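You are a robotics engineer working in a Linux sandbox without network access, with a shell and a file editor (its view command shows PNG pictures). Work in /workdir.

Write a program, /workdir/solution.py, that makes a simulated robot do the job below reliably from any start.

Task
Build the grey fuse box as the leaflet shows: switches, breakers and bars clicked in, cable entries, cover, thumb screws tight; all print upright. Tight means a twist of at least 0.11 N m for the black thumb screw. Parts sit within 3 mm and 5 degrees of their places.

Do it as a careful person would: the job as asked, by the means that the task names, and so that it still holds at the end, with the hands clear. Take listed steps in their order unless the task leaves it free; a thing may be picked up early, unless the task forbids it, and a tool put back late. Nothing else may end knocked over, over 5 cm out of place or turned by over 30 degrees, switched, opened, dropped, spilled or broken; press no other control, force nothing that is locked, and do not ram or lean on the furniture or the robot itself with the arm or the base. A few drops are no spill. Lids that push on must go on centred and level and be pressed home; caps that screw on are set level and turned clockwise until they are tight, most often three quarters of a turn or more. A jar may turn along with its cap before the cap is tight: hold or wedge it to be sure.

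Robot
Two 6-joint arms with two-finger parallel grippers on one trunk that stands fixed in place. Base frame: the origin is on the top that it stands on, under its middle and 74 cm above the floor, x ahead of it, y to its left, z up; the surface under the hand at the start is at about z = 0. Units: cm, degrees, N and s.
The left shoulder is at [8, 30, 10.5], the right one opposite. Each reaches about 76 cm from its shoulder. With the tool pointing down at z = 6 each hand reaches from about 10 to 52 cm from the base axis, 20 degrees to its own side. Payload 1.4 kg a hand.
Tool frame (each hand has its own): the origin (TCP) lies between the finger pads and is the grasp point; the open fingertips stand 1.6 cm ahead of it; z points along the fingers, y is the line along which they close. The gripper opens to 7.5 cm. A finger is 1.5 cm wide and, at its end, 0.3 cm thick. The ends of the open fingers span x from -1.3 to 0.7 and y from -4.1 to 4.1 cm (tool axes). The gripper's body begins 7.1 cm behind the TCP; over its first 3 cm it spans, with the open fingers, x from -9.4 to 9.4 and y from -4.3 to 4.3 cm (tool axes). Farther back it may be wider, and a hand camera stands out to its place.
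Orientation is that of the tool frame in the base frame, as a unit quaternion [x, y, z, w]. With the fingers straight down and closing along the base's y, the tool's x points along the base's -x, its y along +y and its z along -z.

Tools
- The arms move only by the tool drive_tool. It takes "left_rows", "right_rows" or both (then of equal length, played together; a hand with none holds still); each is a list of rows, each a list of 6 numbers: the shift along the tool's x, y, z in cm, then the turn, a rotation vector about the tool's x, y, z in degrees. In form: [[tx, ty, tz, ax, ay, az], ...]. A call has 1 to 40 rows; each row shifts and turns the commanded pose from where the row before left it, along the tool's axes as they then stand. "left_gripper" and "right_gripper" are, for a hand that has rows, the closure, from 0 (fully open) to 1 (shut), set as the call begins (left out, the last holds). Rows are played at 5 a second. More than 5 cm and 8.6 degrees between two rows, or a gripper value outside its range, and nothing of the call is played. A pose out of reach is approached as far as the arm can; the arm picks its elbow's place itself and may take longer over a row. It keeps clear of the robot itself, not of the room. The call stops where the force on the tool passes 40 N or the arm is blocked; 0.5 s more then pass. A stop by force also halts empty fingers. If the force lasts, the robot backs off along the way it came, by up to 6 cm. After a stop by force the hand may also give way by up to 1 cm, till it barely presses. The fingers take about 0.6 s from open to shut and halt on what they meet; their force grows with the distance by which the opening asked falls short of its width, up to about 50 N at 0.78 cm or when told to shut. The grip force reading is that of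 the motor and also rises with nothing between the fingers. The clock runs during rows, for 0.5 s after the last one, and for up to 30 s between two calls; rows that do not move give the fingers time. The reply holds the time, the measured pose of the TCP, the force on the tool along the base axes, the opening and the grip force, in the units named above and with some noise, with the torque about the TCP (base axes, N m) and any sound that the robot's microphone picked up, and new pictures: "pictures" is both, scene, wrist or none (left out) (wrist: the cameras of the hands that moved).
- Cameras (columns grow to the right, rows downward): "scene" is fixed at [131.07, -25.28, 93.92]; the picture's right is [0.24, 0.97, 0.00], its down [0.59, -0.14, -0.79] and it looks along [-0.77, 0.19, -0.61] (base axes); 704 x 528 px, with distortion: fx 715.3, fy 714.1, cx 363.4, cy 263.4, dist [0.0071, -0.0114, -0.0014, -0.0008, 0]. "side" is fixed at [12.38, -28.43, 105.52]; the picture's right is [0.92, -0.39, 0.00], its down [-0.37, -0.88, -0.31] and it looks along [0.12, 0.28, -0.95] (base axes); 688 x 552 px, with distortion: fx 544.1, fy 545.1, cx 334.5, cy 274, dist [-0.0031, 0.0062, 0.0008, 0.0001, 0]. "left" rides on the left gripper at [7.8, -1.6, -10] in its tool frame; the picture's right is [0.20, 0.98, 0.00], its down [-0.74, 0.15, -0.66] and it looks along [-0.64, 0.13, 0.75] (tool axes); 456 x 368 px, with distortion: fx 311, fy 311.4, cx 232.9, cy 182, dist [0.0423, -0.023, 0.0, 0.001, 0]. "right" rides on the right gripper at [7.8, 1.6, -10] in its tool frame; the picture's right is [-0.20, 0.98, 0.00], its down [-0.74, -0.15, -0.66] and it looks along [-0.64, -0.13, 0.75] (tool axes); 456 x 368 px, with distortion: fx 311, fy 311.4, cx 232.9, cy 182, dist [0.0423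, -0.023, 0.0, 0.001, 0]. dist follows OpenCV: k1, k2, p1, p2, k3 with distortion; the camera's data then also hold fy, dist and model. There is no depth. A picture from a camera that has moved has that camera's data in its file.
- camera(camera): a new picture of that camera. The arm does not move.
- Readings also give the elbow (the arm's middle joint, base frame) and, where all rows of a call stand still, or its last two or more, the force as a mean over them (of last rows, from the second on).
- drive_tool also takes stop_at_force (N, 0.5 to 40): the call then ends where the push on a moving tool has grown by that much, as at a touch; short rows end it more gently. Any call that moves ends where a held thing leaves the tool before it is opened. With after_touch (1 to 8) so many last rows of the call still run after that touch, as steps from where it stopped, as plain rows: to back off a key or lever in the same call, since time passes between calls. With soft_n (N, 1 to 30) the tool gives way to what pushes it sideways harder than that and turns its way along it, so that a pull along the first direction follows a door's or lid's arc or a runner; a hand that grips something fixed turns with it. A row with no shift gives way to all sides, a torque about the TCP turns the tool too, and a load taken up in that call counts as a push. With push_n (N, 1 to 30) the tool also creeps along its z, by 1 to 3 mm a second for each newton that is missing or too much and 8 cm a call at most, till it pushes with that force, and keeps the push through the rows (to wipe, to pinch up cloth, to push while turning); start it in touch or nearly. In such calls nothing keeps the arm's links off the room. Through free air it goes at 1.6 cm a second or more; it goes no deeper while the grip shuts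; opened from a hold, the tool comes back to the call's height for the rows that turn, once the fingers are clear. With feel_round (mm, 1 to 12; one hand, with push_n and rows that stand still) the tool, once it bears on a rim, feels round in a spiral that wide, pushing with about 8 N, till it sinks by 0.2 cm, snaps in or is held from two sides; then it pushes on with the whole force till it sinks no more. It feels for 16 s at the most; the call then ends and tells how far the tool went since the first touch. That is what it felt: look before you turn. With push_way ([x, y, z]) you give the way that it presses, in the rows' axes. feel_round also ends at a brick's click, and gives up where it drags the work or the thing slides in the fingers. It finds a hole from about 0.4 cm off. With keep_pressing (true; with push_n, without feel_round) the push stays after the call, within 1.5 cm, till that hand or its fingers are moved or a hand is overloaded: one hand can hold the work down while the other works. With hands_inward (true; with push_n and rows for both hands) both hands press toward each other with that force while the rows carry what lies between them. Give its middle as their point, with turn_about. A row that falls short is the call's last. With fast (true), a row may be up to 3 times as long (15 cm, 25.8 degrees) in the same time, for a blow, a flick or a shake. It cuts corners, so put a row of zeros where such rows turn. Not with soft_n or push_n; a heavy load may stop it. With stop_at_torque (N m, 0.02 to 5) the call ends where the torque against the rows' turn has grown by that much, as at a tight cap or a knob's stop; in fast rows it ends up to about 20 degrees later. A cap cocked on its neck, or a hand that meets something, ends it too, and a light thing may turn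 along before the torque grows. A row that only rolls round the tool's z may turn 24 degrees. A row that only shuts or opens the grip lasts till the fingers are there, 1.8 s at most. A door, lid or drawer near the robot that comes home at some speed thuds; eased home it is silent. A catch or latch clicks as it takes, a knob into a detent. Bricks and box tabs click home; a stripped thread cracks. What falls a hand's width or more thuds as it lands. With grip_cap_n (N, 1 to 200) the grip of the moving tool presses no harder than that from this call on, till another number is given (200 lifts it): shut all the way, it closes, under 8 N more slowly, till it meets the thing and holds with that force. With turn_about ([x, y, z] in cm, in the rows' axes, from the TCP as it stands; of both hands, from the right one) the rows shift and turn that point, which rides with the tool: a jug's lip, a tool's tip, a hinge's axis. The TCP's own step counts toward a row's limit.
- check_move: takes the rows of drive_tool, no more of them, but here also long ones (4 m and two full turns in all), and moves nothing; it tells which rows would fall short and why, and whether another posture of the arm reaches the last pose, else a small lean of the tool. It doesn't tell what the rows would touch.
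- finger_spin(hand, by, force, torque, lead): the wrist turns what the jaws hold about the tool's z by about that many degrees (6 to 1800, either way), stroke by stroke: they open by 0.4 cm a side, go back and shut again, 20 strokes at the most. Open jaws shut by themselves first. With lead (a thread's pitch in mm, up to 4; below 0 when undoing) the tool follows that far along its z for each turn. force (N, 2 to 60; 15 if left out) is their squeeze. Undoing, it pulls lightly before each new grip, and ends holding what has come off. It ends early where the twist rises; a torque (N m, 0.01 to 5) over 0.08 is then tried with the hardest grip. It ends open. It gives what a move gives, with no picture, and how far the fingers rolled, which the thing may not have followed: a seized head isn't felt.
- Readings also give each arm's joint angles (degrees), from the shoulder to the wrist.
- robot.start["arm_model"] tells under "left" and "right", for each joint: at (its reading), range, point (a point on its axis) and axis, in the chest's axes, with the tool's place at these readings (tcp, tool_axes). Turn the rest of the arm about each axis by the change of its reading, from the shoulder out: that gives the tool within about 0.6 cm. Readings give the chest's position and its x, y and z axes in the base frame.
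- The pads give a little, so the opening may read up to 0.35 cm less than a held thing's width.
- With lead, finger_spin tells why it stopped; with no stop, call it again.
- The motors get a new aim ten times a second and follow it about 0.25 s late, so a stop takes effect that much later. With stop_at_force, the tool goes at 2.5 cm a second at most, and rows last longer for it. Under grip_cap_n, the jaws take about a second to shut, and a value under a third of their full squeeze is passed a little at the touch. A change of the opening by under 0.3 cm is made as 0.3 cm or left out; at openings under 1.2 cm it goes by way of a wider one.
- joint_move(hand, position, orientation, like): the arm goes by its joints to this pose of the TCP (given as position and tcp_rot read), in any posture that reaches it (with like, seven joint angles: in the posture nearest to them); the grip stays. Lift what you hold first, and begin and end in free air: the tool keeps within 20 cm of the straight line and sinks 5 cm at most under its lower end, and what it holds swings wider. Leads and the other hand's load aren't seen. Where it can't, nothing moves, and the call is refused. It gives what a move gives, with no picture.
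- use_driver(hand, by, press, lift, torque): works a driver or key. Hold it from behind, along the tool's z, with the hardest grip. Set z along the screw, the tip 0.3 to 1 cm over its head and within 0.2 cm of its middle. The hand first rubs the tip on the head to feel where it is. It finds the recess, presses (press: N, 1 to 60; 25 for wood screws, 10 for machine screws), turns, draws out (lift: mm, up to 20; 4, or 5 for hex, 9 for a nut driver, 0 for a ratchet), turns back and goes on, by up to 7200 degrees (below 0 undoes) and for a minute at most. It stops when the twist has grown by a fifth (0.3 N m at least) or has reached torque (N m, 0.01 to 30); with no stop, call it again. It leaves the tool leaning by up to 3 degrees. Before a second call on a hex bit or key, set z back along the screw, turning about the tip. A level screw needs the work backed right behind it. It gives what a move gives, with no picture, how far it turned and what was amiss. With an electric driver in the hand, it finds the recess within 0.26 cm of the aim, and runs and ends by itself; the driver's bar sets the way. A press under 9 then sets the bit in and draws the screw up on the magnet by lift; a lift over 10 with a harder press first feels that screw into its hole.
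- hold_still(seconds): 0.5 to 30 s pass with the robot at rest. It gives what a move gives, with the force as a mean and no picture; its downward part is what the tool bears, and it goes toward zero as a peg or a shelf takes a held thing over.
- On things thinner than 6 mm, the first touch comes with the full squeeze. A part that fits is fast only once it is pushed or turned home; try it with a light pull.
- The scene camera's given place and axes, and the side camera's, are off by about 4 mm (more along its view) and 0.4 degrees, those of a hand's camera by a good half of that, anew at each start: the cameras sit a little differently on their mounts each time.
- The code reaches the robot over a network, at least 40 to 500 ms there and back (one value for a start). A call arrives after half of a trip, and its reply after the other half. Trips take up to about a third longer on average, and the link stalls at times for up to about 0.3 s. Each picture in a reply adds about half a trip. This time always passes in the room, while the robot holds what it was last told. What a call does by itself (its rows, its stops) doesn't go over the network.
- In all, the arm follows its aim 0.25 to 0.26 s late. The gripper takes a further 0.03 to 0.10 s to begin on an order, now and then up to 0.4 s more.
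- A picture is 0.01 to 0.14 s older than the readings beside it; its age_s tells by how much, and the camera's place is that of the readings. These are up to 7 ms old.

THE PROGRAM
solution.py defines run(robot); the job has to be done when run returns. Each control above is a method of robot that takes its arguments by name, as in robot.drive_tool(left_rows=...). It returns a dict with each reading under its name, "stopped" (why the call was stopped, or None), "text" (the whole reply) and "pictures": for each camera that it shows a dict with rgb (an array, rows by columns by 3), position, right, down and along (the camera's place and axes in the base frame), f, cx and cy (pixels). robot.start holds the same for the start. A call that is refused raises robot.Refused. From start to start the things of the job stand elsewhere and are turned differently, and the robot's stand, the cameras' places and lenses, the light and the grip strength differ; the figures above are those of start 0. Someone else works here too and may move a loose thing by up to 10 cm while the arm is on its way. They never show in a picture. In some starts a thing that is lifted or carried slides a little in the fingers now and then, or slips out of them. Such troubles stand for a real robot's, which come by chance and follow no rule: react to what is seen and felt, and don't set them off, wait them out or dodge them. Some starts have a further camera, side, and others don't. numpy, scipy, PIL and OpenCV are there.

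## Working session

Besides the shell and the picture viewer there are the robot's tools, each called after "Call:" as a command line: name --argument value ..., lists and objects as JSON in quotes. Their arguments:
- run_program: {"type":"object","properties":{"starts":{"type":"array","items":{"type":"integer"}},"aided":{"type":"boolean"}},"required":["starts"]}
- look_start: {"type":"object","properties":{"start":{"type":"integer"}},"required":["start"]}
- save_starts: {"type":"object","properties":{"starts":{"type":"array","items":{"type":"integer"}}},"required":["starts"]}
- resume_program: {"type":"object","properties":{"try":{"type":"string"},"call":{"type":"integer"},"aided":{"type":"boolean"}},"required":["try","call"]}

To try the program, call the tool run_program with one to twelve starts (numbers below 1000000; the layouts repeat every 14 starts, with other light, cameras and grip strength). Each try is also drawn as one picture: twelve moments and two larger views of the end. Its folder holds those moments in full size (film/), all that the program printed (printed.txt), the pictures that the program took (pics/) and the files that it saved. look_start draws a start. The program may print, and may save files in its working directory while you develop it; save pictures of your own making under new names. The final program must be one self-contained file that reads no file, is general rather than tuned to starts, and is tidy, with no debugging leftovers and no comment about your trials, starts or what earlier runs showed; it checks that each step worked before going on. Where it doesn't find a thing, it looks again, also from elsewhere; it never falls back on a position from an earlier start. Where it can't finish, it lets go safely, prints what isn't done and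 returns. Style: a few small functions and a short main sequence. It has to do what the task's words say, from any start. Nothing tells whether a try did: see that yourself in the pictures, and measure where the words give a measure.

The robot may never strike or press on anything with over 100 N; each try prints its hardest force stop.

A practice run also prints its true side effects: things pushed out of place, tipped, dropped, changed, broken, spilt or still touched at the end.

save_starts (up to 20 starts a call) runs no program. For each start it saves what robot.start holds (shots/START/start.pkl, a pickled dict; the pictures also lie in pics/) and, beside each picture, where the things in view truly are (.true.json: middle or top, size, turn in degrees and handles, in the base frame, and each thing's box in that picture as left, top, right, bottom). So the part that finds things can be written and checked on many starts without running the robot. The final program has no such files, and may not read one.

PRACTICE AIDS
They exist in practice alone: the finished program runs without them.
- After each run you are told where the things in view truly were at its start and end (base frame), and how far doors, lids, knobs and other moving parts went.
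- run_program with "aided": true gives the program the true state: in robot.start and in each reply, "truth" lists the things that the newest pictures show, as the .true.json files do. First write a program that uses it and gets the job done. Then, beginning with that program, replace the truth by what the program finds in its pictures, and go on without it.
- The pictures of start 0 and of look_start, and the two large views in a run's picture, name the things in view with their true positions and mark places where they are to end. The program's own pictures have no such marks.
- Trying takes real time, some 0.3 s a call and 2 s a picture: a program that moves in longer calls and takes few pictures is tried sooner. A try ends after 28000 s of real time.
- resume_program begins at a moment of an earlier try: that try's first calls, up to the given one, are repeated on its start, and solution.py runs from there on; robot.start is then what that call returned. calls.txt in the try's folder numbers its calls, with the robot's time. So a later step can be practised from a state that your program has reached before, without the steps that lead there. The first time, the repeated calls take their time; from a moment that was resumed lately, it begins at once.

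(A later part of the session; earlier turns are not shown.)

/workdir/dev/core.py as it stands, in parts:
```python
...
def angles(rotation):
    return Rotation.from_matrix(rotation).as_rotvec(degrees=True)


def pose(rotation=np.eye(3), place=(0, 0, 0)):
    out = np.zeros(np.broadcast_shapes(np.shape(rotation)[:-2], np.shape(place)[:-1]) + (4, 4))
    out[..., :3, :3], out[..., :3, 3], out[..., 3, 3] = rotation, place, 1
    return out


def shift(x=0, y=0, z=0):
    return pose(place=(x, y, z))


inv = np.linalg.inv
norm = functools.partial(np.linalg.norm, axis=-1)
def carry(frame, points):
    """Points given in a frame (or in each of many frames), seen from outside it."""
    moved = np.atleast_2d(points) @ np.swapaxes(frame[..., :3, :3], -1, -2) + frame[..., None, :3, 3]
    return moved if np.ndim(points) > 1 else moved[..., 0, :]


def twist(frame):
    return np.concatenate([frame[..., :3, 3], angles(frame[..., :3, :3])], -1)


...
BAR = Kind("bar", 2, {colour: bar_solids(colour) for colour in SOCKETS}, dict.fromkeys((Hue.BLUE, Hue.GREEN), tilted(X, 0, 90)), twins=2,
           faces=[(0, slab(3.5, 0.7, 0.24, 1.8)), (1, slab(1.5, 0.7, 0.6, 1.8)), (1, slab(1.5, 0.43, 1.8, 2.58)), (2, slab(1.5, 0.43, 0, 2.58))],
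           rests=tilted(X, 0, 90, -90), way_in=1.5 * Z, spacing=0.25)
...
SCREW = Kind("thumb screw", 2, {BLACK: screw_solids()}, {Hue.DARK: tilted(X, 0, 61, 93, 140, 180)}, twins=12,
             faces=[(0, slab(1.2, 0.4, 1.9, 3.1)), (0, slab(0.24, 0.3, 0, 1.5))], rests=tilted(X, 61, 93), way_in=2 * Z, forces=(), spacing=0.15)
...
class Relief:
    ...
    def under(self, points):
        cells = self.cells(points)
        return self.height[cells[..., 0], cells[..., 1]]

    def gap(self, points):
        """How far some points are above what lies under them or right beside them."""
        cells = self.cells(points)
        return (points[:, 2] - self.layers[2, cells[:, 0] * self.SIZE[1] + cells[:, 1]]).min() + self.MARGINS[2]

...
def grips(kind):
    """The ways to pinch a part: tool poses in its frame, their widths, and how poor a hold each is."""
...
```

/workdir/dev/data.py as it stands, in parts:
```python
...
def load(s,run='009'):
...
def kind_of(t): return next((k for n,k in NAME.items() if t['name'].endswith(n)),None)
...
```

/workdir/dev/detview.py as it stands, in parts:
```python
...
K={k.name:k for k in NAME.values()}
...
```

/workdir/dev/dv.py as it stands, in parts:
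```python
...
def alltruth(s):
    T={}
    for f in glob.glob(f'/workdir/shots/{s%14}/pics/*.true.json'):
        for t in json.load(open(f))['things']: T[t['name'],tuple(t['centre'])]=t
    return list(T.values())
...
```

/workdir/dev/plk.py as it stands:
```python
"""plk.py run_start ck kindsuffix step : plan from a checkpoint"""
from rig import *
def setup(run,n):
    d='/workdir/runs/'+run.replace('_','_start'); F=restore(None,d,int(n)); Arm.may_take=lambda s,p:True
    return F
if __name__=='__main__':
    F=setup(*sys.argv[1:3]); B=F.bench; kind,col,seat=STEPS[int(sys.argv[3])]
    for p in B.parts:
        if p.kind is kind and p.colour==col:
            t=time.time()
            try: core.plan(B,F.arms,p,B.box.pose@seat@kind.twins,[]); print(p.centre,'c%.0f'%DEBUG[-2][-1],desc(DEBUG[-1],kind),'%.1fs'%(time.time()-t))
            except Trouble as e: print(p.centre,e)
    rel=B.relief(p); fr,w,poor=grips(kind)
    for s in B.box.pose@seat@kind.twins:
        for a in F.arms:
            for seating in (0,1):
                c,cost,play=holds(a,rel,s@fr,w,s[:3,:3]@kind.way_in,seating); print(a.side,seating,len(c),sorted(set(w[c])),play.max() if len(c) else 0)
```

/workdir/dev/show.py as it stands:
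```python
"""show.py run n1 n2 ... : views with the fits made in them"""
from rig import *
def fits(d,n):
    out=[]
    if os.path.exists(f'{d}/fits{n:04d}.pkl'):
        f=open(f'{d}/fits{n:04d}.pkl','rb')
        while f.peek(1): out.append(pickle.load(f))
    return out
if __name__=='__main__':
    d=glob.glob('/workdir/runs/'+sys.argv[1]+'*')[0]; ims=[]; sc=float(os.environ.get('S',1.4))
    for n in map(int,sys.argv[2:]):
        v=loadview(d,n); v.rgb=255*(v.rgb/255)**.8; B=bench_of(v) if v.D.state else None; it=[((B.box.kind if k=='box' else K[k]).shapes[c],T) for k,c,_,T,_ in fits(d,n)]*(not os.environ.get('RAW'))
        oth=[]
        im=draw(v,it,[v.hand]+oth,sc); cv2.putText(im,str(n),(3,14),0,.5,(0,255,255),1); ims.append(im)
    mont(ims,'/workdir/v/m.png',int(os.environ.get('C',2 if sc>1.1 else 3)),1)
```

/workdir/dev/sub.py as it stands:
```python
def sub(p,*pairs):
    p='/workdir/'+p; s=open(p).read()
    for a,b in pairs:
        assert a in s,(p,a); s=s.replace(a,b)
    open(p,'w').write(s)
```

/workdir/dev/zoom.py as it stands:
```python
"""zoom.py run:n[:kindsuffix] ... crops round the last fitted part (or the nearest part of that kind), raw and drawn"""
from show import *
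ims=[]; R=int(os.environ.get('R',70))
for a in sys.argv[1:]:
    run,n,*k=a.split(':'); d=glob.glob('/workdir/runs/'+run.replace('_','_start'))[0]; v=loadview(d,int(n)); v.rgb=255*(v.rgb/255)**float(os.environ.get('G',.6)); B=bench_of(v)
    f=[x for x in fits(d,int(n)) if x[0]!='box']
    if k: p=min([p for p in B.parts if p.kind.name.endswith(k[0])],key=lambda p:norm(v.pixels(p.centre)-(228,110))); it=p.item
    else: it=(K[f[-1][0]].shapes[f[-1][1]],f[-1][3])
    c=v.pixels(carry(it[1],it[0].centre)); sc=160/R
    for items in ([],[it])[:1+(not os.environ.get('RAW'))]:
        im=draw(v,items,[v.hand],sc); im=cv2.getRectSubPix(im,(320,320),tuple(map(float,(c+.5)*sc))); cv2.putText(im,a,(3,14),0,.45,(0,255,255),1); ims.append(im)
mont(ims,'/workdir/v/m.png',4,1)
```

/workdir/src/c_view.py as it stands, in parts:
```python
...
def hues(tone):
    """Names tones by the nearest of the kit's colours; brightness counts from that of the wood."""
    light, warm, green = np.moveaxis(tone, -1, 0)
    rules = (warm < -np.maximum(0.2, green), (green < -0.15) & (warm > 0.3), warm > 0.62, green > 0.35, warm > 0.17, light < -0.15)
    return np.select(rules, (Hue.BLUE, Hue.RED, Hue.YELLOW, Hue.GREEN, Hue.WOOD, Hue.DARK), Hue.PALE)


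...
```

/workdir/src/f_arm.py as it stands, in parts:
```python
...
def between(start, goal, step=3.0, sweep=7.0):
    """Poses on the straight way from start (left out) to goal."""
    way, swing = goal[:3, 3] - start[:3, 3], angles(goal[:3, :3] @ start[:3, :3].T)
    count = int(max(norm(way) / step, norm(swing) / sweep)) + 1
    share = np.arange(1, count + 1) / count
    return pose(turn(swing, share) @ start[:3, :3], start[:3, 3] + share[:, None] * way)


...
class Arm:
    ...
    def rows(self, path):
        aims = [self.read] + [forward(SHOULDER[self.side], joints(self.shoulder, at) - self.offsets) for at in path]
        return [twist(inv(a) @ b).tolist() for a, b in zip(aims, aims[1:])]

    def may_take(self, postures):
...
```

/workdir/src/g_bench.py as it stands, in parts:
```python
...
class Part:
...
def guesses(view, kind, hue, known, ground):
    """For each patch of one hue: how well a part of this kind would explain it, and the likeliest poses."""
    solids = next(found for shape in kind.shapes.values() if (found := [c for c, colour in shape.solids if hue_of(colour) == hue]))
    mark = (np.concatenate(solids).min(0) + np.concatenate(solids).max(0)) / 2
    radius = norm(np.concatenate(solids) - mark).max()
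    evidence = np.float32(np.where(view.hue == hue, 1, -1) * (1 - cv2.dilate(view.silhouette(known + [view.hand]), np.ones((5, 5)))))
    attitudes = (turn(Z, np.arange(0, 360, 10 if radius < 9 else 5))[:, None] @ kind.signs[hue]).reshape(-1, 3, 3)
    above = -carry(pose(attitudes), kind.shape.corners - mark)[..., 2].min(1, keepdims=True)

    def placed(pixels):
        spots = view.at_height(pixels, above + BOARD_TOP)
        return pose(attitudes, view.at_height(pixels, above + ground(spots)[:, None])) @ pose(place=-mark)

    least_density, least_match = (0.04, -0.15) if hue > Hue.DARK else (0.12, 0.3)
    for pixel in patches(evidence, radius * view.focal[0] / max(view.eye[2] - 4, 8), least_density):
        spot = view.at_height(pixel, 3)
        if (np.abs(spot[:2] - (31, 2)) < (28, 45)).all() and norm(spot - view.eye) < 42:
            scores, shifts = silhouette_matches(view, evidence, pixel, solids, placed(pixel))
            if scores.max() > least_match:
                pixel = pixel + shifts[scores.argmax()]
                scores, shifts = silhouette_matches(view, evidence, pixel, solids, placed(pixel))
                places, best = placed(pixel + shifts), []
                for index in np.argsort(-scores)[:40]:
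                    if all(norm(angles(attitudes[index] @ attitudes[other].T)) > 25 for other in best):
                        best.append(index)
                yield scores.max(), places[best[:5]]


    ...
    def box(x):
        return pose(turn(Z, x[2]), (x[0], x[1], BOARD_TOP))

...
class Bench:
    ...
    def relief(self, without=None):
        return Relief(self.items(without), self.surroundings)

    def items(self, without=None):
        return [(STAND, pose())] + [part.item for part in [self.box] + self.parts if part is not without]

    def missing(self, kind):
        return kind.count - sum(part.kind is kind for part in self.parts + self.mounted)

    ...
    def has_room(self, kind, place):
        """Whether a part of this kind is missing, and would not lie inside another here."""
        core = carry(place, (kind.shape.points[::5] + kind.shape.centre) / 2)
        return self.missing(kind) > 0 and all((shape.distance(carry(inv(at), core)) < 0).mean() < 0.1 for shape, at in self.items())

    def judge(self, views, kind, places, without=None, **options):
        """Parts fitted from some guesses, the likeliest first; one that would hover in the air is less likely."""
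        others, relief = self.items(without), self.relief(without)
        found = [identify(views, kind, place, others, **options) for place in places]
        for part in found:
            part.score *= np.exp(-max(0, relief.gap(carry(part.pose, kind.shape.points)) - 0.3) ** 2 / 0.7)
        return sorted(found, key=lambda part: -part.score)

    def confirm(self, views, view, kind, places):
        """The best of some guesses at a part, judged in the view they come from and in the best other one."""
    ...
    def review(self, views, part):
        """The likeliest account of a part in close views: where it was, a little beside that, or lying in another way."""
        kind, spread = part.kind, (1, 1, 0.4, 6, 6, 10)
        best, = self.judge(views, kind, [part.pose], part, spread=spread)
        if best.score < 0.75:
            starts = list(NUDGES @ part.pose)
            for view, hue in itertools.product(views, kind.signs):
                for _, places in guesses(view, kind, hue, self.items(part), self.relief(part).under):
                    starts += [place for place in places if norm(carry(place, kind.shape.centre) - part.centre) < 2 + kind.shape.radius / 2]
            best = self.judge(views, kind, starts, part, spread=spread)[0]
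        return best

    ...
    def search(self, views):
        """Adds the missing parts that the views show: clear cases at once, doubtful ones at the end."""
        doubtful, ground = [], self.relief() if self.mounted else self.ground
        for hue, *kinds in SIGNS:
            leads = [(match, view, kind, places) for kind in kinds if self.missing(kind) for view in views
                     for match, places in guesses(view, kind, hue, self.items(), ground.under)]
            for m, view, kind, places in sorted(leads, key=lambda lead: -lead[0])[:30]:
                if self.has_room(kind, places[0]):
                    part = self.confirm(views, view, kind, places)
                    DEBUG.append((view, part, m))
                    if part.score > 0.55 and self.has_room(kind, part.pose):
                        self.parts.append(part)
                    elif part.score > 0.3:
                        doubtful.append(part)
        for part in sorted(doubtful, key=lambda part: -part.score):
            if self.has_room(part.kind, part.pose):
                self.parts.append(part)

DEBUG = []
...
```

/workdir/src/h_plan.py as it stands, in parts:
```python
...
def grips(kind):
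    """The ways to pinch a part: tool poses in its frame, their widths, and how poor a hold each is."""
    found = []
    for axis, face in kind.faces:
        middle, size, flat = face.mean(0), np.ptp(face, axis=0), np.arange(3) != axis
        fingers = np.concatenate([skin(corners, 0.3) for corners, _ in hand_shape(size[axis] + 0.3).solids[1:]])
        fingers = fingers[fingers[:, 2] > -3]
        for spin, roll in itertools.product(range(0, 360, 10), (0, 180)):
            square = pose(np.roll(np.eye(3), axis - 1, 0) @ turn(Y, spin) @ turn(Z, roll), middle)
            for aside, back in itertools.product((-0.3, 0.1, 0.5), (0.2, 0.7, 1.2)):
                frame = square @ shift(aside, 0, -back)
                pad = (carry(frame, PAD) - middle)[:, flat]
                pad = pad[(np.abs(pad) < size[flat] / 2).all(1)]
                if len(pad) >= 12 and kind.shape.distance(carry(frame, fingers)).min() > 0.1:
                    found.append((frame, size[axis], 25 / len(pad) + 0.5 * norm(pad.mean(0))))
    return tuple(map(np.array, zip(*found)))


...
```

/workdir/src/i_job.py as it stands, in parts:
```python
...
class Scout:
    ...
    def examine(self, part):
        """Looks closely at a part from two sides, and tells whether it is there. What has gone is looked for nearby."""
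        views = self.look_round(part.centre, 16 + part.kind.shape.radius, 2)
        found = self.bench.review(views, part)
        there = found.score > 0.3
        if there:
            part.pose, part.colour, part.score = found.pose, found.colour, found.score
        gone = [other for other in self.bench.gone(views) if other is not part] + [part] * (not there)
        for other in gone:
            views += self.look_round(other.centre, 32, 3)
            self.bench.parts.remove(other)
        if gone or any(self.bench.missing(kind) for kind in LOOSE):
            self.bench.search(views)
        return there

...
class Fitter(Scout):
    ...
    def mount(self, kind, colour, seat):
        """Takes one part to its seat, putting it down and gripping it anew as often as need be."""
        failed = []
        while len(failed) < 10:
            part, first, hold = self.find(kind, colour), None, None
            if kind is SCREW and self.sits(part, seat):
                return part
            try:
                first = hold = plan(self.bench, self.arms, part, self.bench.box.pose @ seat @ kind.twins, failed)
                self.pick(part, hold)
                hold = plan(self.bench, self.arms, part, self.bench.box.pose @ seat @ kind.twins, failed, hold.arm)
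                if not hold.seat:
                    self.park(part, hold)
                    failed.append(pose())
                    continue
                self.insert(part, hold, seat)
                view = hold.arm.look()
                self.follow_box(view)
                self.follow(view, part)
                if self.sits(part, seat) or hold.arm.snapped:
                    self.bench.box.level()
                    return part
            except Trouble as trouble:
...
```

```bash
cd /workdir; grep -h "plan .* bar" runs/01[3-6]_*/log.txt | cut -c1-170 | head -24; grep -c "heard: snap" runs/01[3-6]_*/log.txt; dev/py -c "
from rig import *
f,w,p=grips(BAR); print(np.unique(w.round(2),return_counts=True))"; grep -h -A45 "plan blue bar" runs/015_start1/log.txt | grep -E "snap|lower|press|gripper" | cut -c1-200
```

```text
 plan blue bar c32 l w2.6 (50,24 t90) T0 p0.2 | l w2.6 (37,30 t90) T0 p0.2 | l w7.0 (37,30 t90) T50 p0.1 | l w7.0 (31,34 t0) T40 p0.1 | l w1.4 (31,34 t0) T10 p0.6 | l w1.
 plan blue bar c32 l w2.6 (50,24 t90) T1 p0.2 | l w2.6 (37,30 t90) T0 p0.2 | l w7.0 (37,30 t90) T50 p0.1 | l w7.0 (31,34 t0) T40 p0.1 | l w1.4 (31,34 t0) T10 p0.6 | l w1.
 plan blue bar c32 l w2.6 (50,24 t90) T2 p0.2 | l w2.6 (37,30 t90) T0 p0.2 | l w7.0 (37,30 t90) T50 p0.1 | l w7.0 (31,34 t0) T40 p0.1 | l w1.4 (31,34 t0) T10 p0.6 | l w1.
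 plan blue bar c33 l w7.0 (50,33 t91) T2 p0.2 | l w7.0 (38,29 t90) T0 p0.2 | l w7.0 (38,29 t90) T50 p0.1 | l w7.0 (32,33 t0) T40 p0.1 | l w1.4 (32,33 t0) T10 p0.6 | l w1.
 plan blue bar c31 l w7.1 (44,31 t90) T0 p0.1 | l w7.0 (44,31 t90) T50 p0.1 | l w7.0 (32,33 t0) T40 p0.1 | l w1.4 (32,33 t0) T10 p0.6 | l w1.4 (43,-3 t0) T10 p0.1
 plan blue bar c24 l w7.0 (44,32 t90) T50 p0.2 | l w7.0 (32,33 t0) T40 p0.1 | l w1.4 (32,33 t0) T10 p0.6 | l w1.4 (43,-3 t0) T10 p0.1
 plan blue bar c19 l w7.1 (32,33 t0) T40 p0.1 | l w1.4 (32,33 t0) T10 p0.6 | l w1.4 (43,-3 t0) T10 p0.1
 plan green bar c13 l w1.4 (32,33 t2) T9 p0.6 | l w1.4 (43,-3 t0) T10 p0.1
 plan green bar c12 l w1.5 (43,-3 t0) T9 p0.1
 plan blue bar c35 l w2.6 (40,27 t91) T30 p0.1 | l w2.6 (27,26 t90) T30 p0.2 | l w7.0 (27,26 t90) T50 p0.1 | l w7.0 (38,30 t0) T40 p0.1 | l w1.4 (38,30 t0) T10 p0.6 | l w
 plan blue bar c30 l w2.7 (27,26 t90) T30 p0.2 | l w7.0 (27,26 t90) T50 p0.1 | l w7.0 (38,30 t0) T40 p0.1 | l w1.4 (38,30 t0) T10 p0.6 | l w1.4 (43,6 t0) T10 p0.1
 plan blue bar c24 l w7.0 (27,27 t90) T50 p0.1 | l w7.0 (27,26 t0) T40 p0.1 | l w1.4 (27,26 t0) T10 p0.6 | l w1.4 (43,6 t0) T10 p0.1
 plan blue bar c16 l w7.1 (27,26 t0) T40 p0.2 | l w1.4 (27,26 t0) T10 p0.6 | l w1.4 (43,6 t0) T10 p0.1
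 plan blue bar c12 l w1.4 (27,27 t1) T9 p0.6 | l w1.4 (43,6 t0) T10 p0.1
 plan blue bar c10 l w1.5 (43,6 t0) T10 p0.1
 plan green bar c33 l w7.0 (50,34 t92) T2 p0.2 | l w7.0 (45,32 t90) T0 p0.2 | l w7.0 (45,32 t90) T50 p0.1 | l w7.0 (38,30 t0) T40 p0.1 | l w1.4 (38,30 t0) T20 p0.6 | l w1
 plan green bar c32 l w7.1 (45,32 t90) T0 p0.1 | l w7.0 (45,32 t90) T50 p0.1 | l w7.0 (38,30 t0) T40 p0.1 | l w1.4 (38,30 t0) T20 p0.6 | l w1.4 (43,-3 t1) T21 p0.1
 plan green bar c23 l w7.0 (45,32 t90) T50 p0.2 | l w7.0 (45,32 t0) T40 p0.1 | l w1.4 (45,32 t0) T20 p0.6 | l w1.4 (43,-3 t1) T21 p0.1
 plan green bar c19 l w7.1 (45,32 t0) T41 p0.1 | l w1.4 (45,32 t0) T20 p0.6 | l w1.4 (43,-3 t1) T21 p0.1
 plan green bar c13 l w1.4 (45,32 t0) T20 p0.6 | l w1.4 (43,-3 t1) T21 p0.1
 plan green bar c10 l w1.5 (43,-3 t1) T20 p0.1
runs/013_start1/log.txt:6
runs/014_start1/log.txt:0
runs/015_start1/log.txt:0
runs/016_start197/log.txt:0
runs/016_start199/log.txt:0
runs/016_start201/log.txt:0
runs/016_start202/log.txt:0
runs/016_start203/log.txt:0
runs/016_start205/log.txt:0
(array([0.86, 1.4 , 2.58, 7.  ]), array([  2, 648, 648, 648]))
   #529 727s l30 [-2.35  9.74  0.04] {'left_gripper': 0.4933333333333334} at [38.83 24.78  7.1 ] F [-1.2  1.7 -0.8] w 3.8 
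   #542 738s l3 [0. 0. 0.] {'left_gripper': 1.0} at [40.31 26.65  3.57] F [ 0.1 -0.9  0.8] w 2.51 
   #551 750s l3 [0. 0. 0.] {'left_gripper': 0.34666666666666657} at [27.22 26.14  5.33] F [ 0.3 -0.1  0.4] w 4.91 
   #553 752s l2 [ 0.94  1.3  -2.09] {'left_gripper': 0.0} at [25.83 23.15 10.87] F [-0.4  2.1 -0.9] w 7.5 
   #555 755s l6 [4.71 0.52 1.35] {'left_gripper': 0.0} at [29.27 27.17 10.98] F [-2.6  0.4 -2.2] w 7.5 
   #557 757s l6 [-1.94 -2.15 -5.74] {'left_gripper': 0.0} at [26.66 26.12 16.7 ] F [ 1.5 -0.1  1.5] w 7.5 
   #559 760s l7 [ 2.39 -9.35 -2.42] {'left_gripper': 0.0} at [20.52 33.45 18.34] F [ 0.9 -1.8  0.1] w 7.5 
   #561 763s l7 [-9.56  6.42  8.06] {'left_gripper': 0.0} at [25.78 23.79  9.4 ] F [1.4 0.7 1.5] w 7.5 
   #563 765s l5 [4.33 1.14 1.23] {'left_gripper': 0.0} at [28.96 27.51  9.25] F [-2.8  0.5 -1.7] w 7.5 
   #565 771s l12 [ 3.41 -5.02  3.1 ] {'left_gripper': 0.0} at [23.81 30.22  6.06] F [0.1 0.3 1.7] w 7.5 
   #579 784s l3 [0. 0. 0.] {'left_gripper': 1.0} at [26.12 27.22  2.51] F [-1.5 -0.9 -0.2] w 6.93 
   #587 797s l3 [0. 0. 0.] {'left_gripper': 0.0} at [26.68 25.55  5.15] F [-0.3  0.  -0.2] w 7.5 
   #589 800s l4 [ 2.87  1.78 -1.65] {'left_gripper': 0.0} at [25.91 23.21 11.63] F [-0.9  1.4 -1.9] w 7.5 
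   #591 802s l5 [ 4.36 -0.25  1.31] {'left_gripper': 0.0} at [29.01 26.94 12.  ] F [-3.5  0.8 -2.4] w 7.5 
   #593 804s l4 [-1.68 -1.23 -5.71] {'left_gripper': 0.0} at [26.99 25.8  17.54] F [ 1.3 -0.5  2.4] w 7.5 
   #595 807s l7 [ 2.51 -9.52 -2.54] {'left_gripper': 0.0} at [20.87 33.56 19.61] F [ 0.7 -2.   0.3] w 7.5 
   #597 809s l5 [3.43 4.31 0.98] {'left_gripper': 0.0} at [25.76 35.18 20.37] F [ 1.2 -0.4  0.8] w 7.5 
   #599 812s l5 [ 4.66 16.74  3.6 ] {'left_gripper': 0.0} at [42.77 31.49 20.  ] F [-3.6  2.3 -2.7] w 7.5 
   #601 813s l4 [-9.04  9.33 -7.23] {'left_gripper': 0.0} at [44.   16.82 20.61] F [-1.6  2.7 -3. ] w 7.5 
   #603 816s l5 [ -8.01 -14.51  -5.69] {'left_gripper': 0.0} at [27.53 21.87 20.78] F [ 0.9 -0.9  2.3] w 7.5 
   #605 818s l6 [-5.15 19.81 -1.22] {'left_gripper': 0.0} at [30.61  2.59 20.43] F [-0.7  6.2 -2.6] w 7.5 
   #607 820s l4 [8.74 3.56 6.41] {'left_gripper': 0.0} at [41.71  1.97 20.14] F [-3.2  5.7 -2.7] w 7.5 
   #609 822s l5 [-12.65  -5.28  -8.09] {'left_gripper': 0.0} at [26.27  2.98 20.5 ] F [ 1.3 -2.9  3.1] w 7.5 
   #611 826s l16 [-11.67  -9.97 -14.67] {'left_gripper': 0.0} at [11.46 11.89 22.27] F [-1.2  0.   2. ] w 7.5 
   #613 828s l2 [-0.25  3.96  4.41] {'left_gripper': 0.0} at [11.91  6.46 19.6 ] F [-1.1 -0.6  2.6] w 7.5 
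   #616 838s r14 [ 4.95 -7.22  0.58] {'right_gripper': 0.0} at [ 19.21 -38.52  17.23] F [-0.4 -2.8  3.4] w 7.5 
   #618 840s r4 [11.38  2.9   1.27] {'right_gripper': 0.0} at [ 27.64 -31.11  21.13] F [-1.9  0.6 -3.7] w 7.5 
   #620 842s r5 [11.71  8.11  7.08] {'right_gripper': 0.0} at [ 42.68 -25.81  21.73] F [-5.5  0.9 -4.2] w 7.5 
   #622 844s r5 [15.3   1.97  7.97] {'right_gripper': 0.0} at [ 50.12 -10.86  21.42] F [-5.7  0.4 -3.3] w 7.5 
   #624 846s r6 [ 10.3  -17.62   2.03] {'right_gripper': 0.0} at [32.41 -0.66 21.49] F [5.5 2.9 3.4] w 7.5 
   #626 848s r4 [ -4.1  -11.68  -3.53] {'right_gripper': 0.0} at [22.78 -8.59 20.98] F [2.3 1.5 2.3] w 7.5 
   #628 850s r5 [-14.21  -0.62  -6.89] {'right_gripper': 0.0} at [ 23.4  -24.27  21.72] F [2.7 0.8 3.4] w 7.5 
   #630 852s r6 [ 10.5  -12.6    7.25] {'right_gripper': 0.0} at [ 11.95 -12.48  16.47] F [ 0.5 -0.5  2.8] w 7.5 
   #633 861s l18 [ 2.02 -3.07  0.26] {'left_gripper': 0.0} at [26.73 36.55 20.43] F [1.6 1.8 3.1] w 7.5 
   #635 863s l6 [12.95 -9.74  7.  ] {'left_gripper': 0.0} at [43.77 35.72 20.31] F [-4.7 -2.1 -3.8] w 7.5 
   #637 865s l5 [13.67  6.22  4.35] {'left_gripper': 0.0} at [46.21 20.58 20.72] F [-5.1  1.1 -3.8] w 7.5 
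   #639 867s l5 [-7.13 16.21 -4.73] {'left_gripper': 0.0} at [28.57 21.92 20.32] F [ 2.4 -0.6  2.7] w 7.5 
   #641 870s l6 [17.52 -3.11  7.92] {'left_gripper': 0.0} at [34.5   4.35 20.04] F [-4.3  1.9 -4.3] w 7.5 
   #643 871s l3 [ -1.87 -10.94   0.66] {'left_gripper': 0.0} at [45.51  4.41 20.22] F [-6.4  2.4 -5.3] w 7.5 
   #645 874s l6 [ 5.15 19.9  -1.2 ] {'left_gripper': 0.0} at [25.65  3.42 20.22] F [ 3.7 -0.7  2.8] w 7.5 
   #647 876s l5 [-6.41 16.36  0.14] {'left_gripper': 0.0} at [13.68 15.71 15.93] F [ 1.4 -1.2  1.8] w 7.5 
   #649 878s l5 [13.05 -8.13  1.12] {'left_gripper': 0.0} at [11.42  1.57 20.17] F [-0.5  1.7 -1.8] w 7.5 
   #652 885s r14 [ 5.19 -8.07  0.51] {'right_gripper': 0.0} at [ 18.57 -38.57  17.11] F [ 1.2 -1.1  3.1] w 7.5 
   #654 887s r4 [11.78  3.34  1.41] {'right_gripper': 0.0} at [ 27.77 -31.4   21.17] F [-2.   2.1 -3.9] w 7.5 
   #656 889s r5 [11.84  7.79  7.2 ] {'right_gripper': 0.0} at [ 42.03 -25.5   21.96] F [-2.9  0.  -4.2] w 7.5 
   #673 915s l14 [-1.54  3.76  1.48] {'left_gripper': 0.52} at [26.49 27.5   8.27] F [-1.   0.3 -0.3] w 3.6 
   #683 924s l3 [0. 0. 0.] {'left_gripper': 1.0} at [27.01 26.87  3.8 ] F [-0.3  0.7 -0.1] w 1.3 
   lowered [ 0.02  0.47  2.98  3.46  0.87 -0.34]
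   lowered again [-0.1   0.59  3.08  4.36  0.22  0.31]
   lowered [ 0.11  0.51  3.    3.86 -0.46  0.18]
   lowered again [ 0.04  0.58  2.98  4.82 -0.53  0.93]
```

```bash
cd /workdir; for r in 013_start1 014_start1 015_start1; do echo $r; awk '/plan .* bar/{f=1} /plan .*(entry|cover|screw)/{f=0} f' runs/$r/log.txt | grep -E "lowered|pressed|snap|plan.*\(43,[-0-9]* t[01]\) T[0-9]* p0.1$" | cut -c1-110 | tail -12; done; R=60 dev/py dev/zoom.py 018_280:585:bar 018_285:$(grep -m1 "examined.*blue bar" runs/018_start285/log.txt | sed -E 's/.*v([0-9]+).*/\1/'):bar
```

```text
013_start1
 plan blue bar c32 l w2.6 (50,24 t90) T0 p0.2 | l w2.6 (37,30 t90) T0 p0.2 | l w7.0 (37,30 t90) T50 p0.1 | l w
 plan blue bar c32 l w2.6 (50,24 t90) T1 p0.2 | l w2.6 (37,30 t90) T0 p0.2 | l w7.0 (37,30 t90) T50 p0.1 | l w
 plan blue bar c32 l w2.6 (50,24 t90) T2 p0.2 | l w2.6 (37,30 t90) T0 p0.2 | l w7.0 (37,30 t90) T50 p0.1 | l w
 plan blue bar c33 l w7.0 (50,33 t91) T2 p0.2 | l w7.0 (38,29 t90) T0 p0.2 | l w7.0 (38,29 t90) T50 p0.1 | l w
 plan blue bar c31 l w7.1 (44,31 t90) T0 p0.1 | l w7.0 (44,31 t90) T50 p0.1 | l w7.0 (32,33 t0) T40 p0.1 | l w
 plan blue bar c24 l w7.0 (44,32 t90) T50 p0.2 | l w7.0 (32,33 t0) T40 p0.1 | l w1.4 (32,33 t0) T10 p0.6 | l w
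 plan blue bar c19 l w7.1 (32,33 t0) T40 p0.1 | l w1.4 (32,33 t0) T10 p0.6 | l w1.4 (43,-3 t0) T10 p0.1
 plan green bar c13 l w1.4 (32,33 t2) T9 p0.6 | l w1.4 (43,-3 t0) T10 p0.1
 plan green bar c12 l w1.5 (43,-3 t0) T9 p0.1
   #382 572s l15 [ 5.1  -3.89 14.79] {'stop_at_force': 24} at [42.73 -2.37  4.26] F [ 2.  -2.1  2.7] w 1.3 hea
014_start1
015_start1
   lowered again [ 0.04  0.58  2.98  4.82 -0.53  0.93]
   lowered [ 0.06  0.54  2.79  3.34 -0.04  0.25]
   lowered again [ 0.07  0.63  2.82  4.99 -0.53  1.39]
   lowered [0.29 0.6  2.44 2.95 0.6  0.48]
   lowered again [0.29 0.59 2.48 4.19 0.01 1.44]
 plan green bar c33 l w7.0 (50,34 t92) T2 p0.2 | l w7.0 (45,32 t90) T0 p0.2 | l w7.0 (45,32 t90) T50 p0.1 | l 
 plan green bar c32 l w7.1 (45,32 t90) T0 p0.1 | l w7.0 (45,32 t90) T50 p0.1 | l w7.0 (38,30 t0) T40 p0.1 | l 
 plan green bar c23 l w7.0 (45,32 t90) T50 p0.2 | l w7.0 (45,32 t0) T40 p0.1 | l w1.4 (45,32 t0) T20 p0.6 | l 
 plan green bar c19 l w7.1 (45,32 t0) T41 p0.1 | l w1.4 (45,32 t0) T20 p0.6 | l w1.4 (43,-3 t1) T21 p0.1
 plan green bar c13 l w1.4 (45,32 t0) T20 p0.6 | l w1.4 (43,-3 t1) T21 p0.1
 plan green bar c10 l w1.5 (43,-3 t1) T20 p0.1
   lowered [ 0.08  0.03  0.07  0.04  0.15 -0.04]
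```

View /workdir/v/m.png

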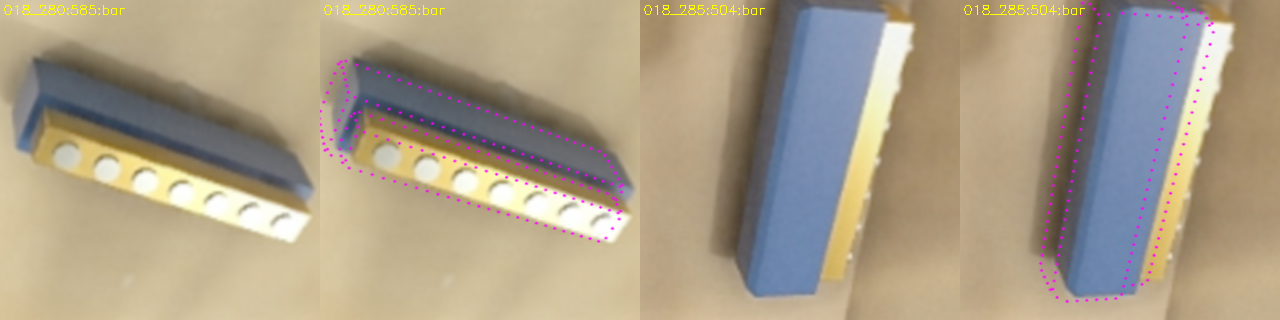

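```bash
cd /workdir; n=$(grep -n "plan blue bar c10" runs/015_start1/log.txt | cut -d: -f1); sed -n "$n,+24p" runs/015_start1/log.txt | cut -c1-150; v=$(sed -n "$n,+60p" runs/015_start1/log.txt | grep -B3 -m1 "lowered" | grep -oE " v[0-9]+" | tail -1 | tr -d ' v'); v=${v:-$(sed -n "$n,+24p" runs/015_start1/log.txt | grep -oE " v[0-9]+" | tail -1 | tr -d ' v')}; echo $v; dev/py - $v <<'E'
import sys,pickle,cv2
D=pickle.load(open('/workdir/runs/015_start1/v%04d.pkl'%int(sys.argv[1]),'rb')); im=cv2.imdecode(D['pic']['rgb'],1); cv2.imwrite('/workdir/v/m.png',cv2.resize(im,None,fx=1.5,fy=1.5))
E
```

```text
 plan blue bar c10 l w1.5 (43,6 t0) T10 p0.1
   #686 931s l12 [-24.57  10.11   4.34]  at [43.31  5.9   7.37] F [ 5.6 -4.2  7.5] w 1.3 
  v687 fit blue bar 0.60 at [43.34  5.66  6.16] moved [ 0.01 -0.01 -0.03] [ 3.2 -0.   0.1] TRUE blue neut [43.3, 5.6, 6.0] y90 t3
  v687 fit  box 0.12 at [36.1  -0.01  4.53] moved [ 0.03 -0.09  0.08] [ 0.  -0.   0.1] TRUE grey fuse [35.9, -3.5, 4.2] y-86 t0
   #688 932s l1 [ 0.14 -0.18  0.62]  at [43.34  6.04  7.34] F [ 2.7 -2.5  8.1] w 1.3 
   #689 933s l1 [ 0.1  -0.19  0.61]  at [43.34  6.07  7.29] F [-6.   2.4  7.2] w 1.3 
   #690 934s l1 [-0.07  0.38 -1.19]  at [43.32  6.07  7.4 ] F [ 2.  -2.1  6.9] w 1.3 
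  v691 fit blue bar 0.58 at [43.37  5.8   6.19] moved [ 0.   -0.01 -0.01] [0.1 0.  0. ] TRUE blue neut [43.2, 5.7, 6.1] y90 t3
  v691 fit  box 0.08 at [36.16 -0.02  4.58] moved [ 0.06 -0.01  0.05] [-0.   0.   0.1] TRUE grey fuse [35.9, -3.5, 4.2] y-86 t0
   #692 936s l1 [ 0.12 -0.15  0.73]  at [43.31  6.09  7.36] F [ 1.5 -2.4  9.6] w 1.3 
   #693 937s l1 [ 0.12 -0.15  0.72]  at [43.32  6.08  7.3 ] F [ 0.  -1.  11.9] w 1.3 
   #694 938s l1 [-0.21  0.27 -1.36]  at [43.23  5.99  7.42] F [ 6.4 -3.2  7.7] w 1.3 
   lowered [ 0.02  0.47  2.98  3.46  0.87 -0.34]
   #695 955s l2 [0. 0. 0.] {'push_n': 9, 'feel_round': 3.0, 'push_way': [0.18889704103684665, -0.07429094638441133, 0.9791827016307185]} at [43.31  6.
   felt [-0.09  0.62  2.93  4.86  0.38  0.2 ]
   #696 956s l15 [ 1.53 -1.93  3.09] {'stop_at_force': 3} at [43.24  6.12  7.48] F [0.1 0.5 0.6] w 1.3 stopped in row 2 (touch) 
   #697 957s l1 [ 0.13 -0.16  0.74]  at [43.26  6.16  7.44] F [-1.4  1.1  2.4] w 1.3 
   #698 958s l1 [ 0.12 -0.17  0.74]  at [43.29  6.16  7.38] F [-3.3  0.9  5. ] w 1.3 
   #699 959s l1 [-0.18  0.32 -1.4 ]  at [43.3   6.14  7.51] F [ 5.2 -3.1  1.7] w 1.3 
   lowered again [-0.1   0.59  3.08  4.36  0.22  0.31]
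   #700 960s l1 [-0.12  0.06 -0.59]  at [43.44  6.14  7.82] F [-4.1  2.6 -2.2] w 1.3 
   #701 960s l1 [-0.06 -0.11 -0.29]  at [43.27  6.16  7.87] F [-5.   3.9 -2.9] w 1.3 
   #702 962s l1 [-0.07  0.05 -0.23]  at [43.23  6.24  8.05] F [-4.5  2.6 -2.5] w 1.3 
   #703 962s l1 [-0.11  0.08 -0.03]  at [43.23  6.15  8.1 ] F [ 0.9 -0.9 -0.4] w 1.3 
  v704 fit blue bar 0.58 at [43.32  5.84  6.89] moved [ 0.   -0.   -0.01] [ 0.4 -0.1  0. ] TRUE blue neut [43.2, 5.7, 6.7] y90 t4
704
```

View /workdir/v/m.png

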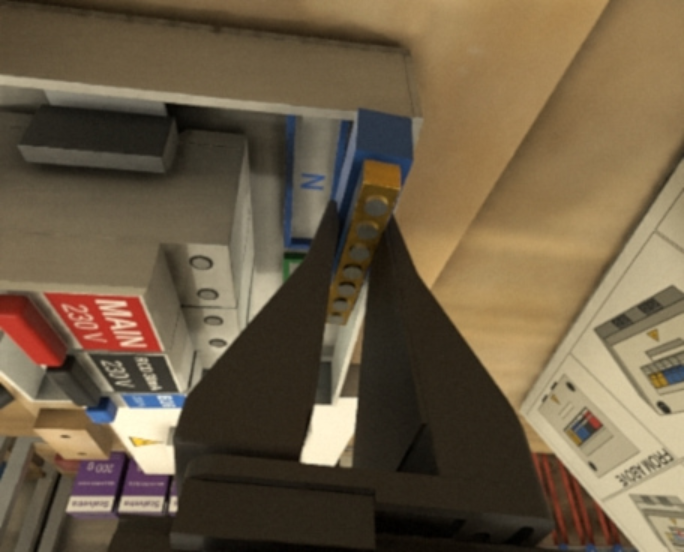

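```bash
cd /workdir; dev/py - <<'E'
from sub import sub
sub('src/c_view.py',("warm > 0.62, green > 0.35, warm > 0.17, light < -0.15)","\n             warm > np.where(green > 0.25, 0.3, 0.62), green > 0.35, warm > 0.17, light < -0.15)"),("(warm > 0.3), \n","(warm > 0.3),\n"))
sub('src/f_arm.py',("""        return [twist(inv(a) @ b).tolist() for a, b in zip(aims, aims[1:])]
""","""        aims = [self.read] + [aim for a, b in zip(aims, aims[1:]) for aim in between(a, b, 4.9, 8.5)]
        return [twist(inv(a) @ b).tolist() for a, b in zip(aims, aims[1:])]
"""))
sub('src/h_plan.py',("(0.2, 0.7, 1.2)):","(0.2, 0.7, 1.2, 1.45)):"))
sub('src/g_bench.py',
("""                    if all(norm(angles(attitudes[index] @ attitudes[other].T)) > 25 for other in best):
                        best.append(index)
                yield scores.max(), places[best[:5]]
""","""                    if len(best) < 5 and all(norm(angles(attitudes[other].T @ attitudes[index] @ kind.twins[:, :3, :3])).min() > 25 for other in best):
                        best.append(index)
                yield SimpleNamespace(match=scores.max(), view=view, kind=kind, places=places[best], spot=carry(places[best[0]], kind.shape.centre))
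"""),
("np.argsort(-scores)[:40]","np.argsort(-scores)[:110 if kind is SCREW else 40]"),
("""        for part in found:
            part.score *= np.exp(-max(0, relief.gap(carry(part.pose, kind.shape.points)) - 0.3) ** 2 / 0.7)
""","""        for part in found:
            part.score *= np.exp(-max(0, abs(self.hover(part, relief)) - 0.3) ** 2 / 0.7)
"""),
('''    def judge(self''','''    def hover(self, part, relief):
        """How far a part would float above whatever can bear it; negative if it would sink into the ground."""
        points = carry(part.pose, part.kind.shape.points)
        inner = points + (part.centre - points) * (0.15, 0.15, 0)
        sunk, borne = ((inner[:, 2] - below.under(inner)).min() for below in (self.ground, relief))
        return sunk if sunk < 0 else max(0, min(self.ground.gap(points), borne))

    def judge(self'''),
("""                for _, places in guesses(view, kind, hue, self.items(part), self.relief(part).under):
                    starts += [place for place in places if norm(carry(place, kind.shape.centre) - part.centre) < 2 + kind.shape.radius / 2]
""","""                for lead in guesses(view, kind, hue, self.items(part), self.relief(part).under):
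                    starts += list(lead.places) * int(norm(lead.spot - part.centre) < 2 + kind.shape.radius / 2)
"""),
("""            leads = [(match, view, kind, places) for kind in kinds if self.missing(kind) for view in views
                     for match, places in guesses(view, kind, hue, self.items(), ground.under)]
            for m, view, kind, places in sorted(leads, key=lambda lead: -lead[0])[:30]:
                if self.has_room(kind, places[0]):
                    part = self.confirm(views, view, kind, places)
                    DEBUG.append((view, part, m))
                    if part.score > 0.55 and self.has_room(kind, part.pose):
                        self.parts.append(part)
                    elif part.score > 0.3:
                        doubtful.append(part)
        for part in sorted(doubtful, key=lambda part: -part.score):
            if self.has_room(part.kind, part.pose):
                self.parts.append(part)
""","""            leads = [lead for kind in kinds if self.missing(kind) for view in views for lead in guesses(view, kind, hue, self.items(), ground.under)]
            leads.sort(key=lambda lead: 0.2 * (abs(lead.spot[1] - self.box.pose[1, 3]) > 38) + (lead.spot[2] > 12) - lead.match)
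            for _ in range(20):
                leads = [lead for lead in leads if self.has_room(lead.kind, lead.places[0])]
                here = [lead for lead in leads if norm((lead.spot - leads[0].spot)[:2]) < 2.2]
                leads = [lead for lead in leads if norm((lead.spot - leads[0].spot)[:2]) >= 2.2]
                found = [part for kind in kinds for part in self.follow_up(views, [lead for lead in here if lead.kind is kind][:3])]
                self.admit(found, 0.55)
                doubtful += found
        self.admit(doubtful, 0.3)

    def follow_up(self, views, leads):
        for lead in leads:
            part = self.confirm(views, lead.view, lead.kind, lead.places)
            DEBUG.append((lead.view, part, lead.match))
            yield part
            if not 0.1 < part.score < 0.55:
                break

    def admit(self, parts, least):
        for part in sorted(parts, key=lambda part: -part.score):
            if part.score > least and part not in self.parts and self.has_room(part.kind, part.pose):
                self.parts.append(part)
"""))
sub('src/i_job.py',("""            part.pose, part.colour, part.score = found.pose, found.colour, found.score
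""","""            part.pose, part.colour, part.score = found.pose, found.colour, found.score
            part.pose = shift(z=-self.bench.hover(part, self.bench.relief(part))) @ part.pose
"""),("while len(failed) < 10:","while len(failed) < 25:"),("""                    failed.append(pose())
                    continue""","""                    failed.append(hold.tool)
                    continue"""))
E
bash dev/build.sh; cat dev/det.py dev/detall.sh; dev/py dev/plk.py 018_280 577 7;  dev/py dev/plk.py 018_285 496 8 | head -1
```

```text
from data import *
import sys,core
for s in map(int,sys.argv[1:]):
    t0=time.process_time(); A,V=load(s); box=calibrate(A,V); t1=time.process_time()
    B=Bench(box,V); core.DEBUG.clear(); B.search(V); t2=time.process_time()
    print(s,'box err',twist(box@inv(truebox(s)))[5].round(1),(box-truebox(s))[:2,3],'cal %.0fs search %.0fs'%(t1-t0,t2-t1),len(core.DEBUG),'missing',[k.name for k in NAME.values() if k is not BOX and B.missing(k)])
    o=[]
    for p in B.parts:
        t,e,tilt,yaw=match(p,s,box); dy=(yaw-t['yaw']+180)%360-180
        bad=norm(e)>1 or abs(tilt-t['tilt'])>10 or CN[p.colour] not in t['name'] or (p.kind in(COVER,SWITCH,BREAKER) and t['tilt']<9 and abs(dy)>8)
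        o.append(('\n   !! %s %s e%s tilt %.0f/%d dyaw %.0f sc %.2f\n  '%(CN[p.colour],p.kind.name,e,tilt,t['tilt'],dy,p.score)) if bad else '%s%.0f'%(p.kind.name[:2],p.score*100))
    print('  ',' '.join(o))
    pickle.dump(dict(offsets=[(a.offsets,a.shoulder) for a in A],box=box,parts=[(p.kind.name,p.colour,p.pose,p.score) for p in B.parts],tries=[(v.name,p.kind.name,p.colour,p.pose,p.score,m) for v,p,m in core.DEBUG]),open(f'det{s}.pkl','wb'))
cd /workdir/dev; ./py det.py 112 114 115 120 121 122 > a.txt 2>&1 & cd /workdir/dev; ./py det.py 116 117 119 123 124 125 > b.txt 2>&1; wait; cat a.txt b.txt | grep -v '^ *$'
[41.44 29.66  2.61] c11 l w0.9 (41,30 t3) T3 p1.1 | l w0.9 (43,6 t0) T0 p0.3 4.6s
left 0 63 [np.float64(0.86), np.float64(1.4), np.float64(7.0)] 0.4
left 1 55 [np.float64(0.86), np.float64(1.4), np.float64(7.0)] 0.4
right 0 6 [np.float64(0.86), np.float64(1.4), np.float64(7.0)] 0.2
right 1 5 [np.float64(1.4), np.float64(7.0)] 0.2
left 0 63 [np.float64(0.86), np.float64(1.4), np.float64(7.0)] 0.4
left 1 55 [np.float64(0.86), np.float64(1.4), np.float64(7.0)] 0.4
right 0 6 [np.float64(0.86), np.float64(1.4), np.float64(7.0)] 0.2
right 1 5 [np.float64(1.4), np.float64(7.0)] 0.2
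[38.65 36.54  1.82] c33 l w7.0 (39,37 t93) T8 p0.2 | l w7.0 (31,34 t90) T10 p0.2 | l w7.0 (31,34 t90) T40 p0.2 | l w7.0 (43,33 t0) T50 p0.2 | l w7.0 (43,33 t0) T20 p0.2 | l w7.0 (43,-3 t0) T20 p0.2 4.8s
```

```bash
cd /workdir; time bash dev/detall.sh | cut -c1-170
```

```text
112 box err 0.6 [ 0.24 -0.05] cal 3s search 32s 90 missing ['bar']
   co66 sw72 br72 br77 br84 br77 br79 sw87 ba97 ca87 th77 
   !! black cable entry e[-1.81 -0.19  0.83] tilt 90/0 dyaw -113 sc 0.54
   !! black thumb screw e[-0.15 -1.55 -0.36] tilt 179/146 dyaw 24 sc 0.40
114 box err -0.2 [0.23 0.06] cal 3s search 30s 48 missing []
   sw65 br76 br65 br82 br83 br74 sw88 ba84 ba59 ca75 ca66 th76 th68 co37
115 box err 0.6 [0.32 0.03] cal 3s search 31s 76 missing []
   sw67 br59 br68 br78 br76 br82 sw70 ba96 ba90 ca87 
   !! black cable entry e[-0.41  0.72  0.7 ] tilt 19/0 dyaw 1 sc 0.58
   th62 th51 co42
120 box err 0.0 [ 0.18 -0.02] cal 3s search 33s 71 missing []
   co74 sw60 br63 br68 br78 br79 br71 sw86 ba97 ba78 ca63 th59 ca59 th54
121 box err 0.3 [0.02 0.01] cal 3s search 35s 92 missing ['switch']
   br62 br71 br70 br78 br84 ba95 ba89 ca61 th70 ca60 co54 th47
122 box err 0.1 [ 0.14 -0.06] cal 3s search 23s 41 missing []
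   co81 sw64 br74 br75 br75 br82 br81 sw89 ba98 ba89 ca88 th73 th68 ca84
116 box err -0.1 [0.3  0.13] cal 4s search 31s 80 missing ['bar']
   co74 sw63 br70 br78 br74 br70 sw79 ba97 
   !! black cable entry e[-1.28  0.2  -0.37] tilt 2/0 dyaw -0 sc 0.63
   !! black cable entry e[-1.29  0.23  0.01] tilt 0/0 dyaw -180 sc 0.69
   th57 br51 
   !! black thumb screw e[-0.19 -0.52  0.42] tilt 94/61 dyaw -171 sc 0.38
117 box err 0.0 [0.25 0.05] cal 3s search 21s 29 missing []
   co86 sw62 br74 br74 br80 br80 br73 sw78 ba84 ba95 th71 ca56 th63 ca80
119 box err 0.1 [ 0.2  -0.04] cal 3s search 40s 124 missing ['switch']
   co87 br79 br85 br87 br78 sw90 ba98 ba98 ca62 ca62 th67 br55 th54
123 box err 0.0 [0.22 0.02] cal 3s search 24s 38 missing []
   co84 sw58 br72 br68 br72 br85 br70 sw86 ba96 ba87 ca87 ca80 th67 th57
124 box err 0.1 [0.17 0.03] cal 3s search 27s 57 missing ['switch']
   co77 br72 br70 br86 br84 br75 sw79 ba97 ba90 
   !! black cable entry e[ 0.04 -0.01  0.71] tilt 20/0 dyaw 180 sc 0.61
   ca76 th61 th69
125 box err 0.7 [0.32 0.06] cal 3s search 37s 84 missing ['switch']
   br63 br69 br78 br74 br83 sw82 ba80 ba66 ca88 ca73 th73 th73 co54
real	3m26.341s
user	6m41.435s
sys	0m2.687s
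```

```bash
cd /workdir; dev/py - <<'E'
from detview import *
for s in (119,121,124,125,112,116):
    D=pickle.load(open(f'/workdir/dev/det{s}.pkl','rb'))
    for t in alltruth(s):
        k=kind_of(t)
        if k not in (SWITCH,BAR): continue
        c=np.array(t['centre'])
        if any(n==k.name and norm(carry(T,k.shape.centre)-c)<1 for n,col,T,sc in D['parts']): continue
        print(s,t['name'],c,t['tilt'],[(x[0],x[1][:2],round(float(x[4]),2),round(float(x[5]),2),(carry(x[3],K[x[1]].shape.centre)-c).round(1).tolist()) for x in D['tries'] if norm(carry(x[3],K[x[1]].shape.centre)-c)<4][:5])
E
```

```text
119 red main switch [51.7 26.   2.6] 90 [('119:03', 'sw', 0.0, -0.14, [0.1, -2.3, 1.2]), ('119:03', 'sw', 0.13, 0.64, [0.1, 0.2, -0.6]), ('119:03', 'sw', 0.11, 0.64, [0.1, 0.2, -0.7]), ('119:03', 'br', 0.24, 0.59, [1.9, 1.4, -1.7]), ('119:03', 'br', 0.25, 0.58, [1.9, 1.4, -1.7])]
121 red main switch [51.9 27.5  2.5] 105 [('121:03', 'sw', 0.08, 0.49, [-0.5, 0.2, -0.7]), ('121:06', 'th', 0.25, 0.55, [0.5, -3.6, -1.5])]
121 black trip switch [51.3 16.9  2.7] 105 [('121:03', 'sw', 0.12, 0.78, [0.2, 0.2, -1.0]), ('121:03', 'sw', 0.11, 0.78, [0.2, 0.2, -1.0]), ('121:06', 'sw', 0.09, 0.7, [0.2, 0.5, -0.9]), ('121:10', 'th', 0.0, 0.38, [-1.3, -3.6, 0.5])]
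124 red main switch [51.2 33.6  2.8] 85 [('124:02', 'sw', 0.14, 0.69, [-0.1, -0.3, -1.0]), ('124:02', 'sw', 0.14, 0.68, [-0.1, -0.3, -1.0]), ('124:02', 'sw', 0.18, 0.67, [0.2, -0.2, -1.0])]
125 black trip switch [45.8  8.2  2.8] 80 [('125:06', 'sw', 0.21, 0.84, [0.6, 0.6, -0.8]), ('125:23', 'sw', 0.13, 0.58, [0.6, 1.7, -1.0]), ('125:17', 'sw', 0.07, 0.35, [1.5, 0.6, -1.0])]
112 blue neutral bar [41.5 29.6  2.5] 0 [('112:04', 'br', 0.0, 0.07, [2.2, -1.1, 2.5]), ('112:03', 'ba', 0.0, 0.11, [0.8, -3.7, -0.0])]
116 blue neutral bar [41.5 29.6  2.5] 0 [('116:03', 'br', 0.0, -0.02, [0.6, 1.8, 2.5])]
```

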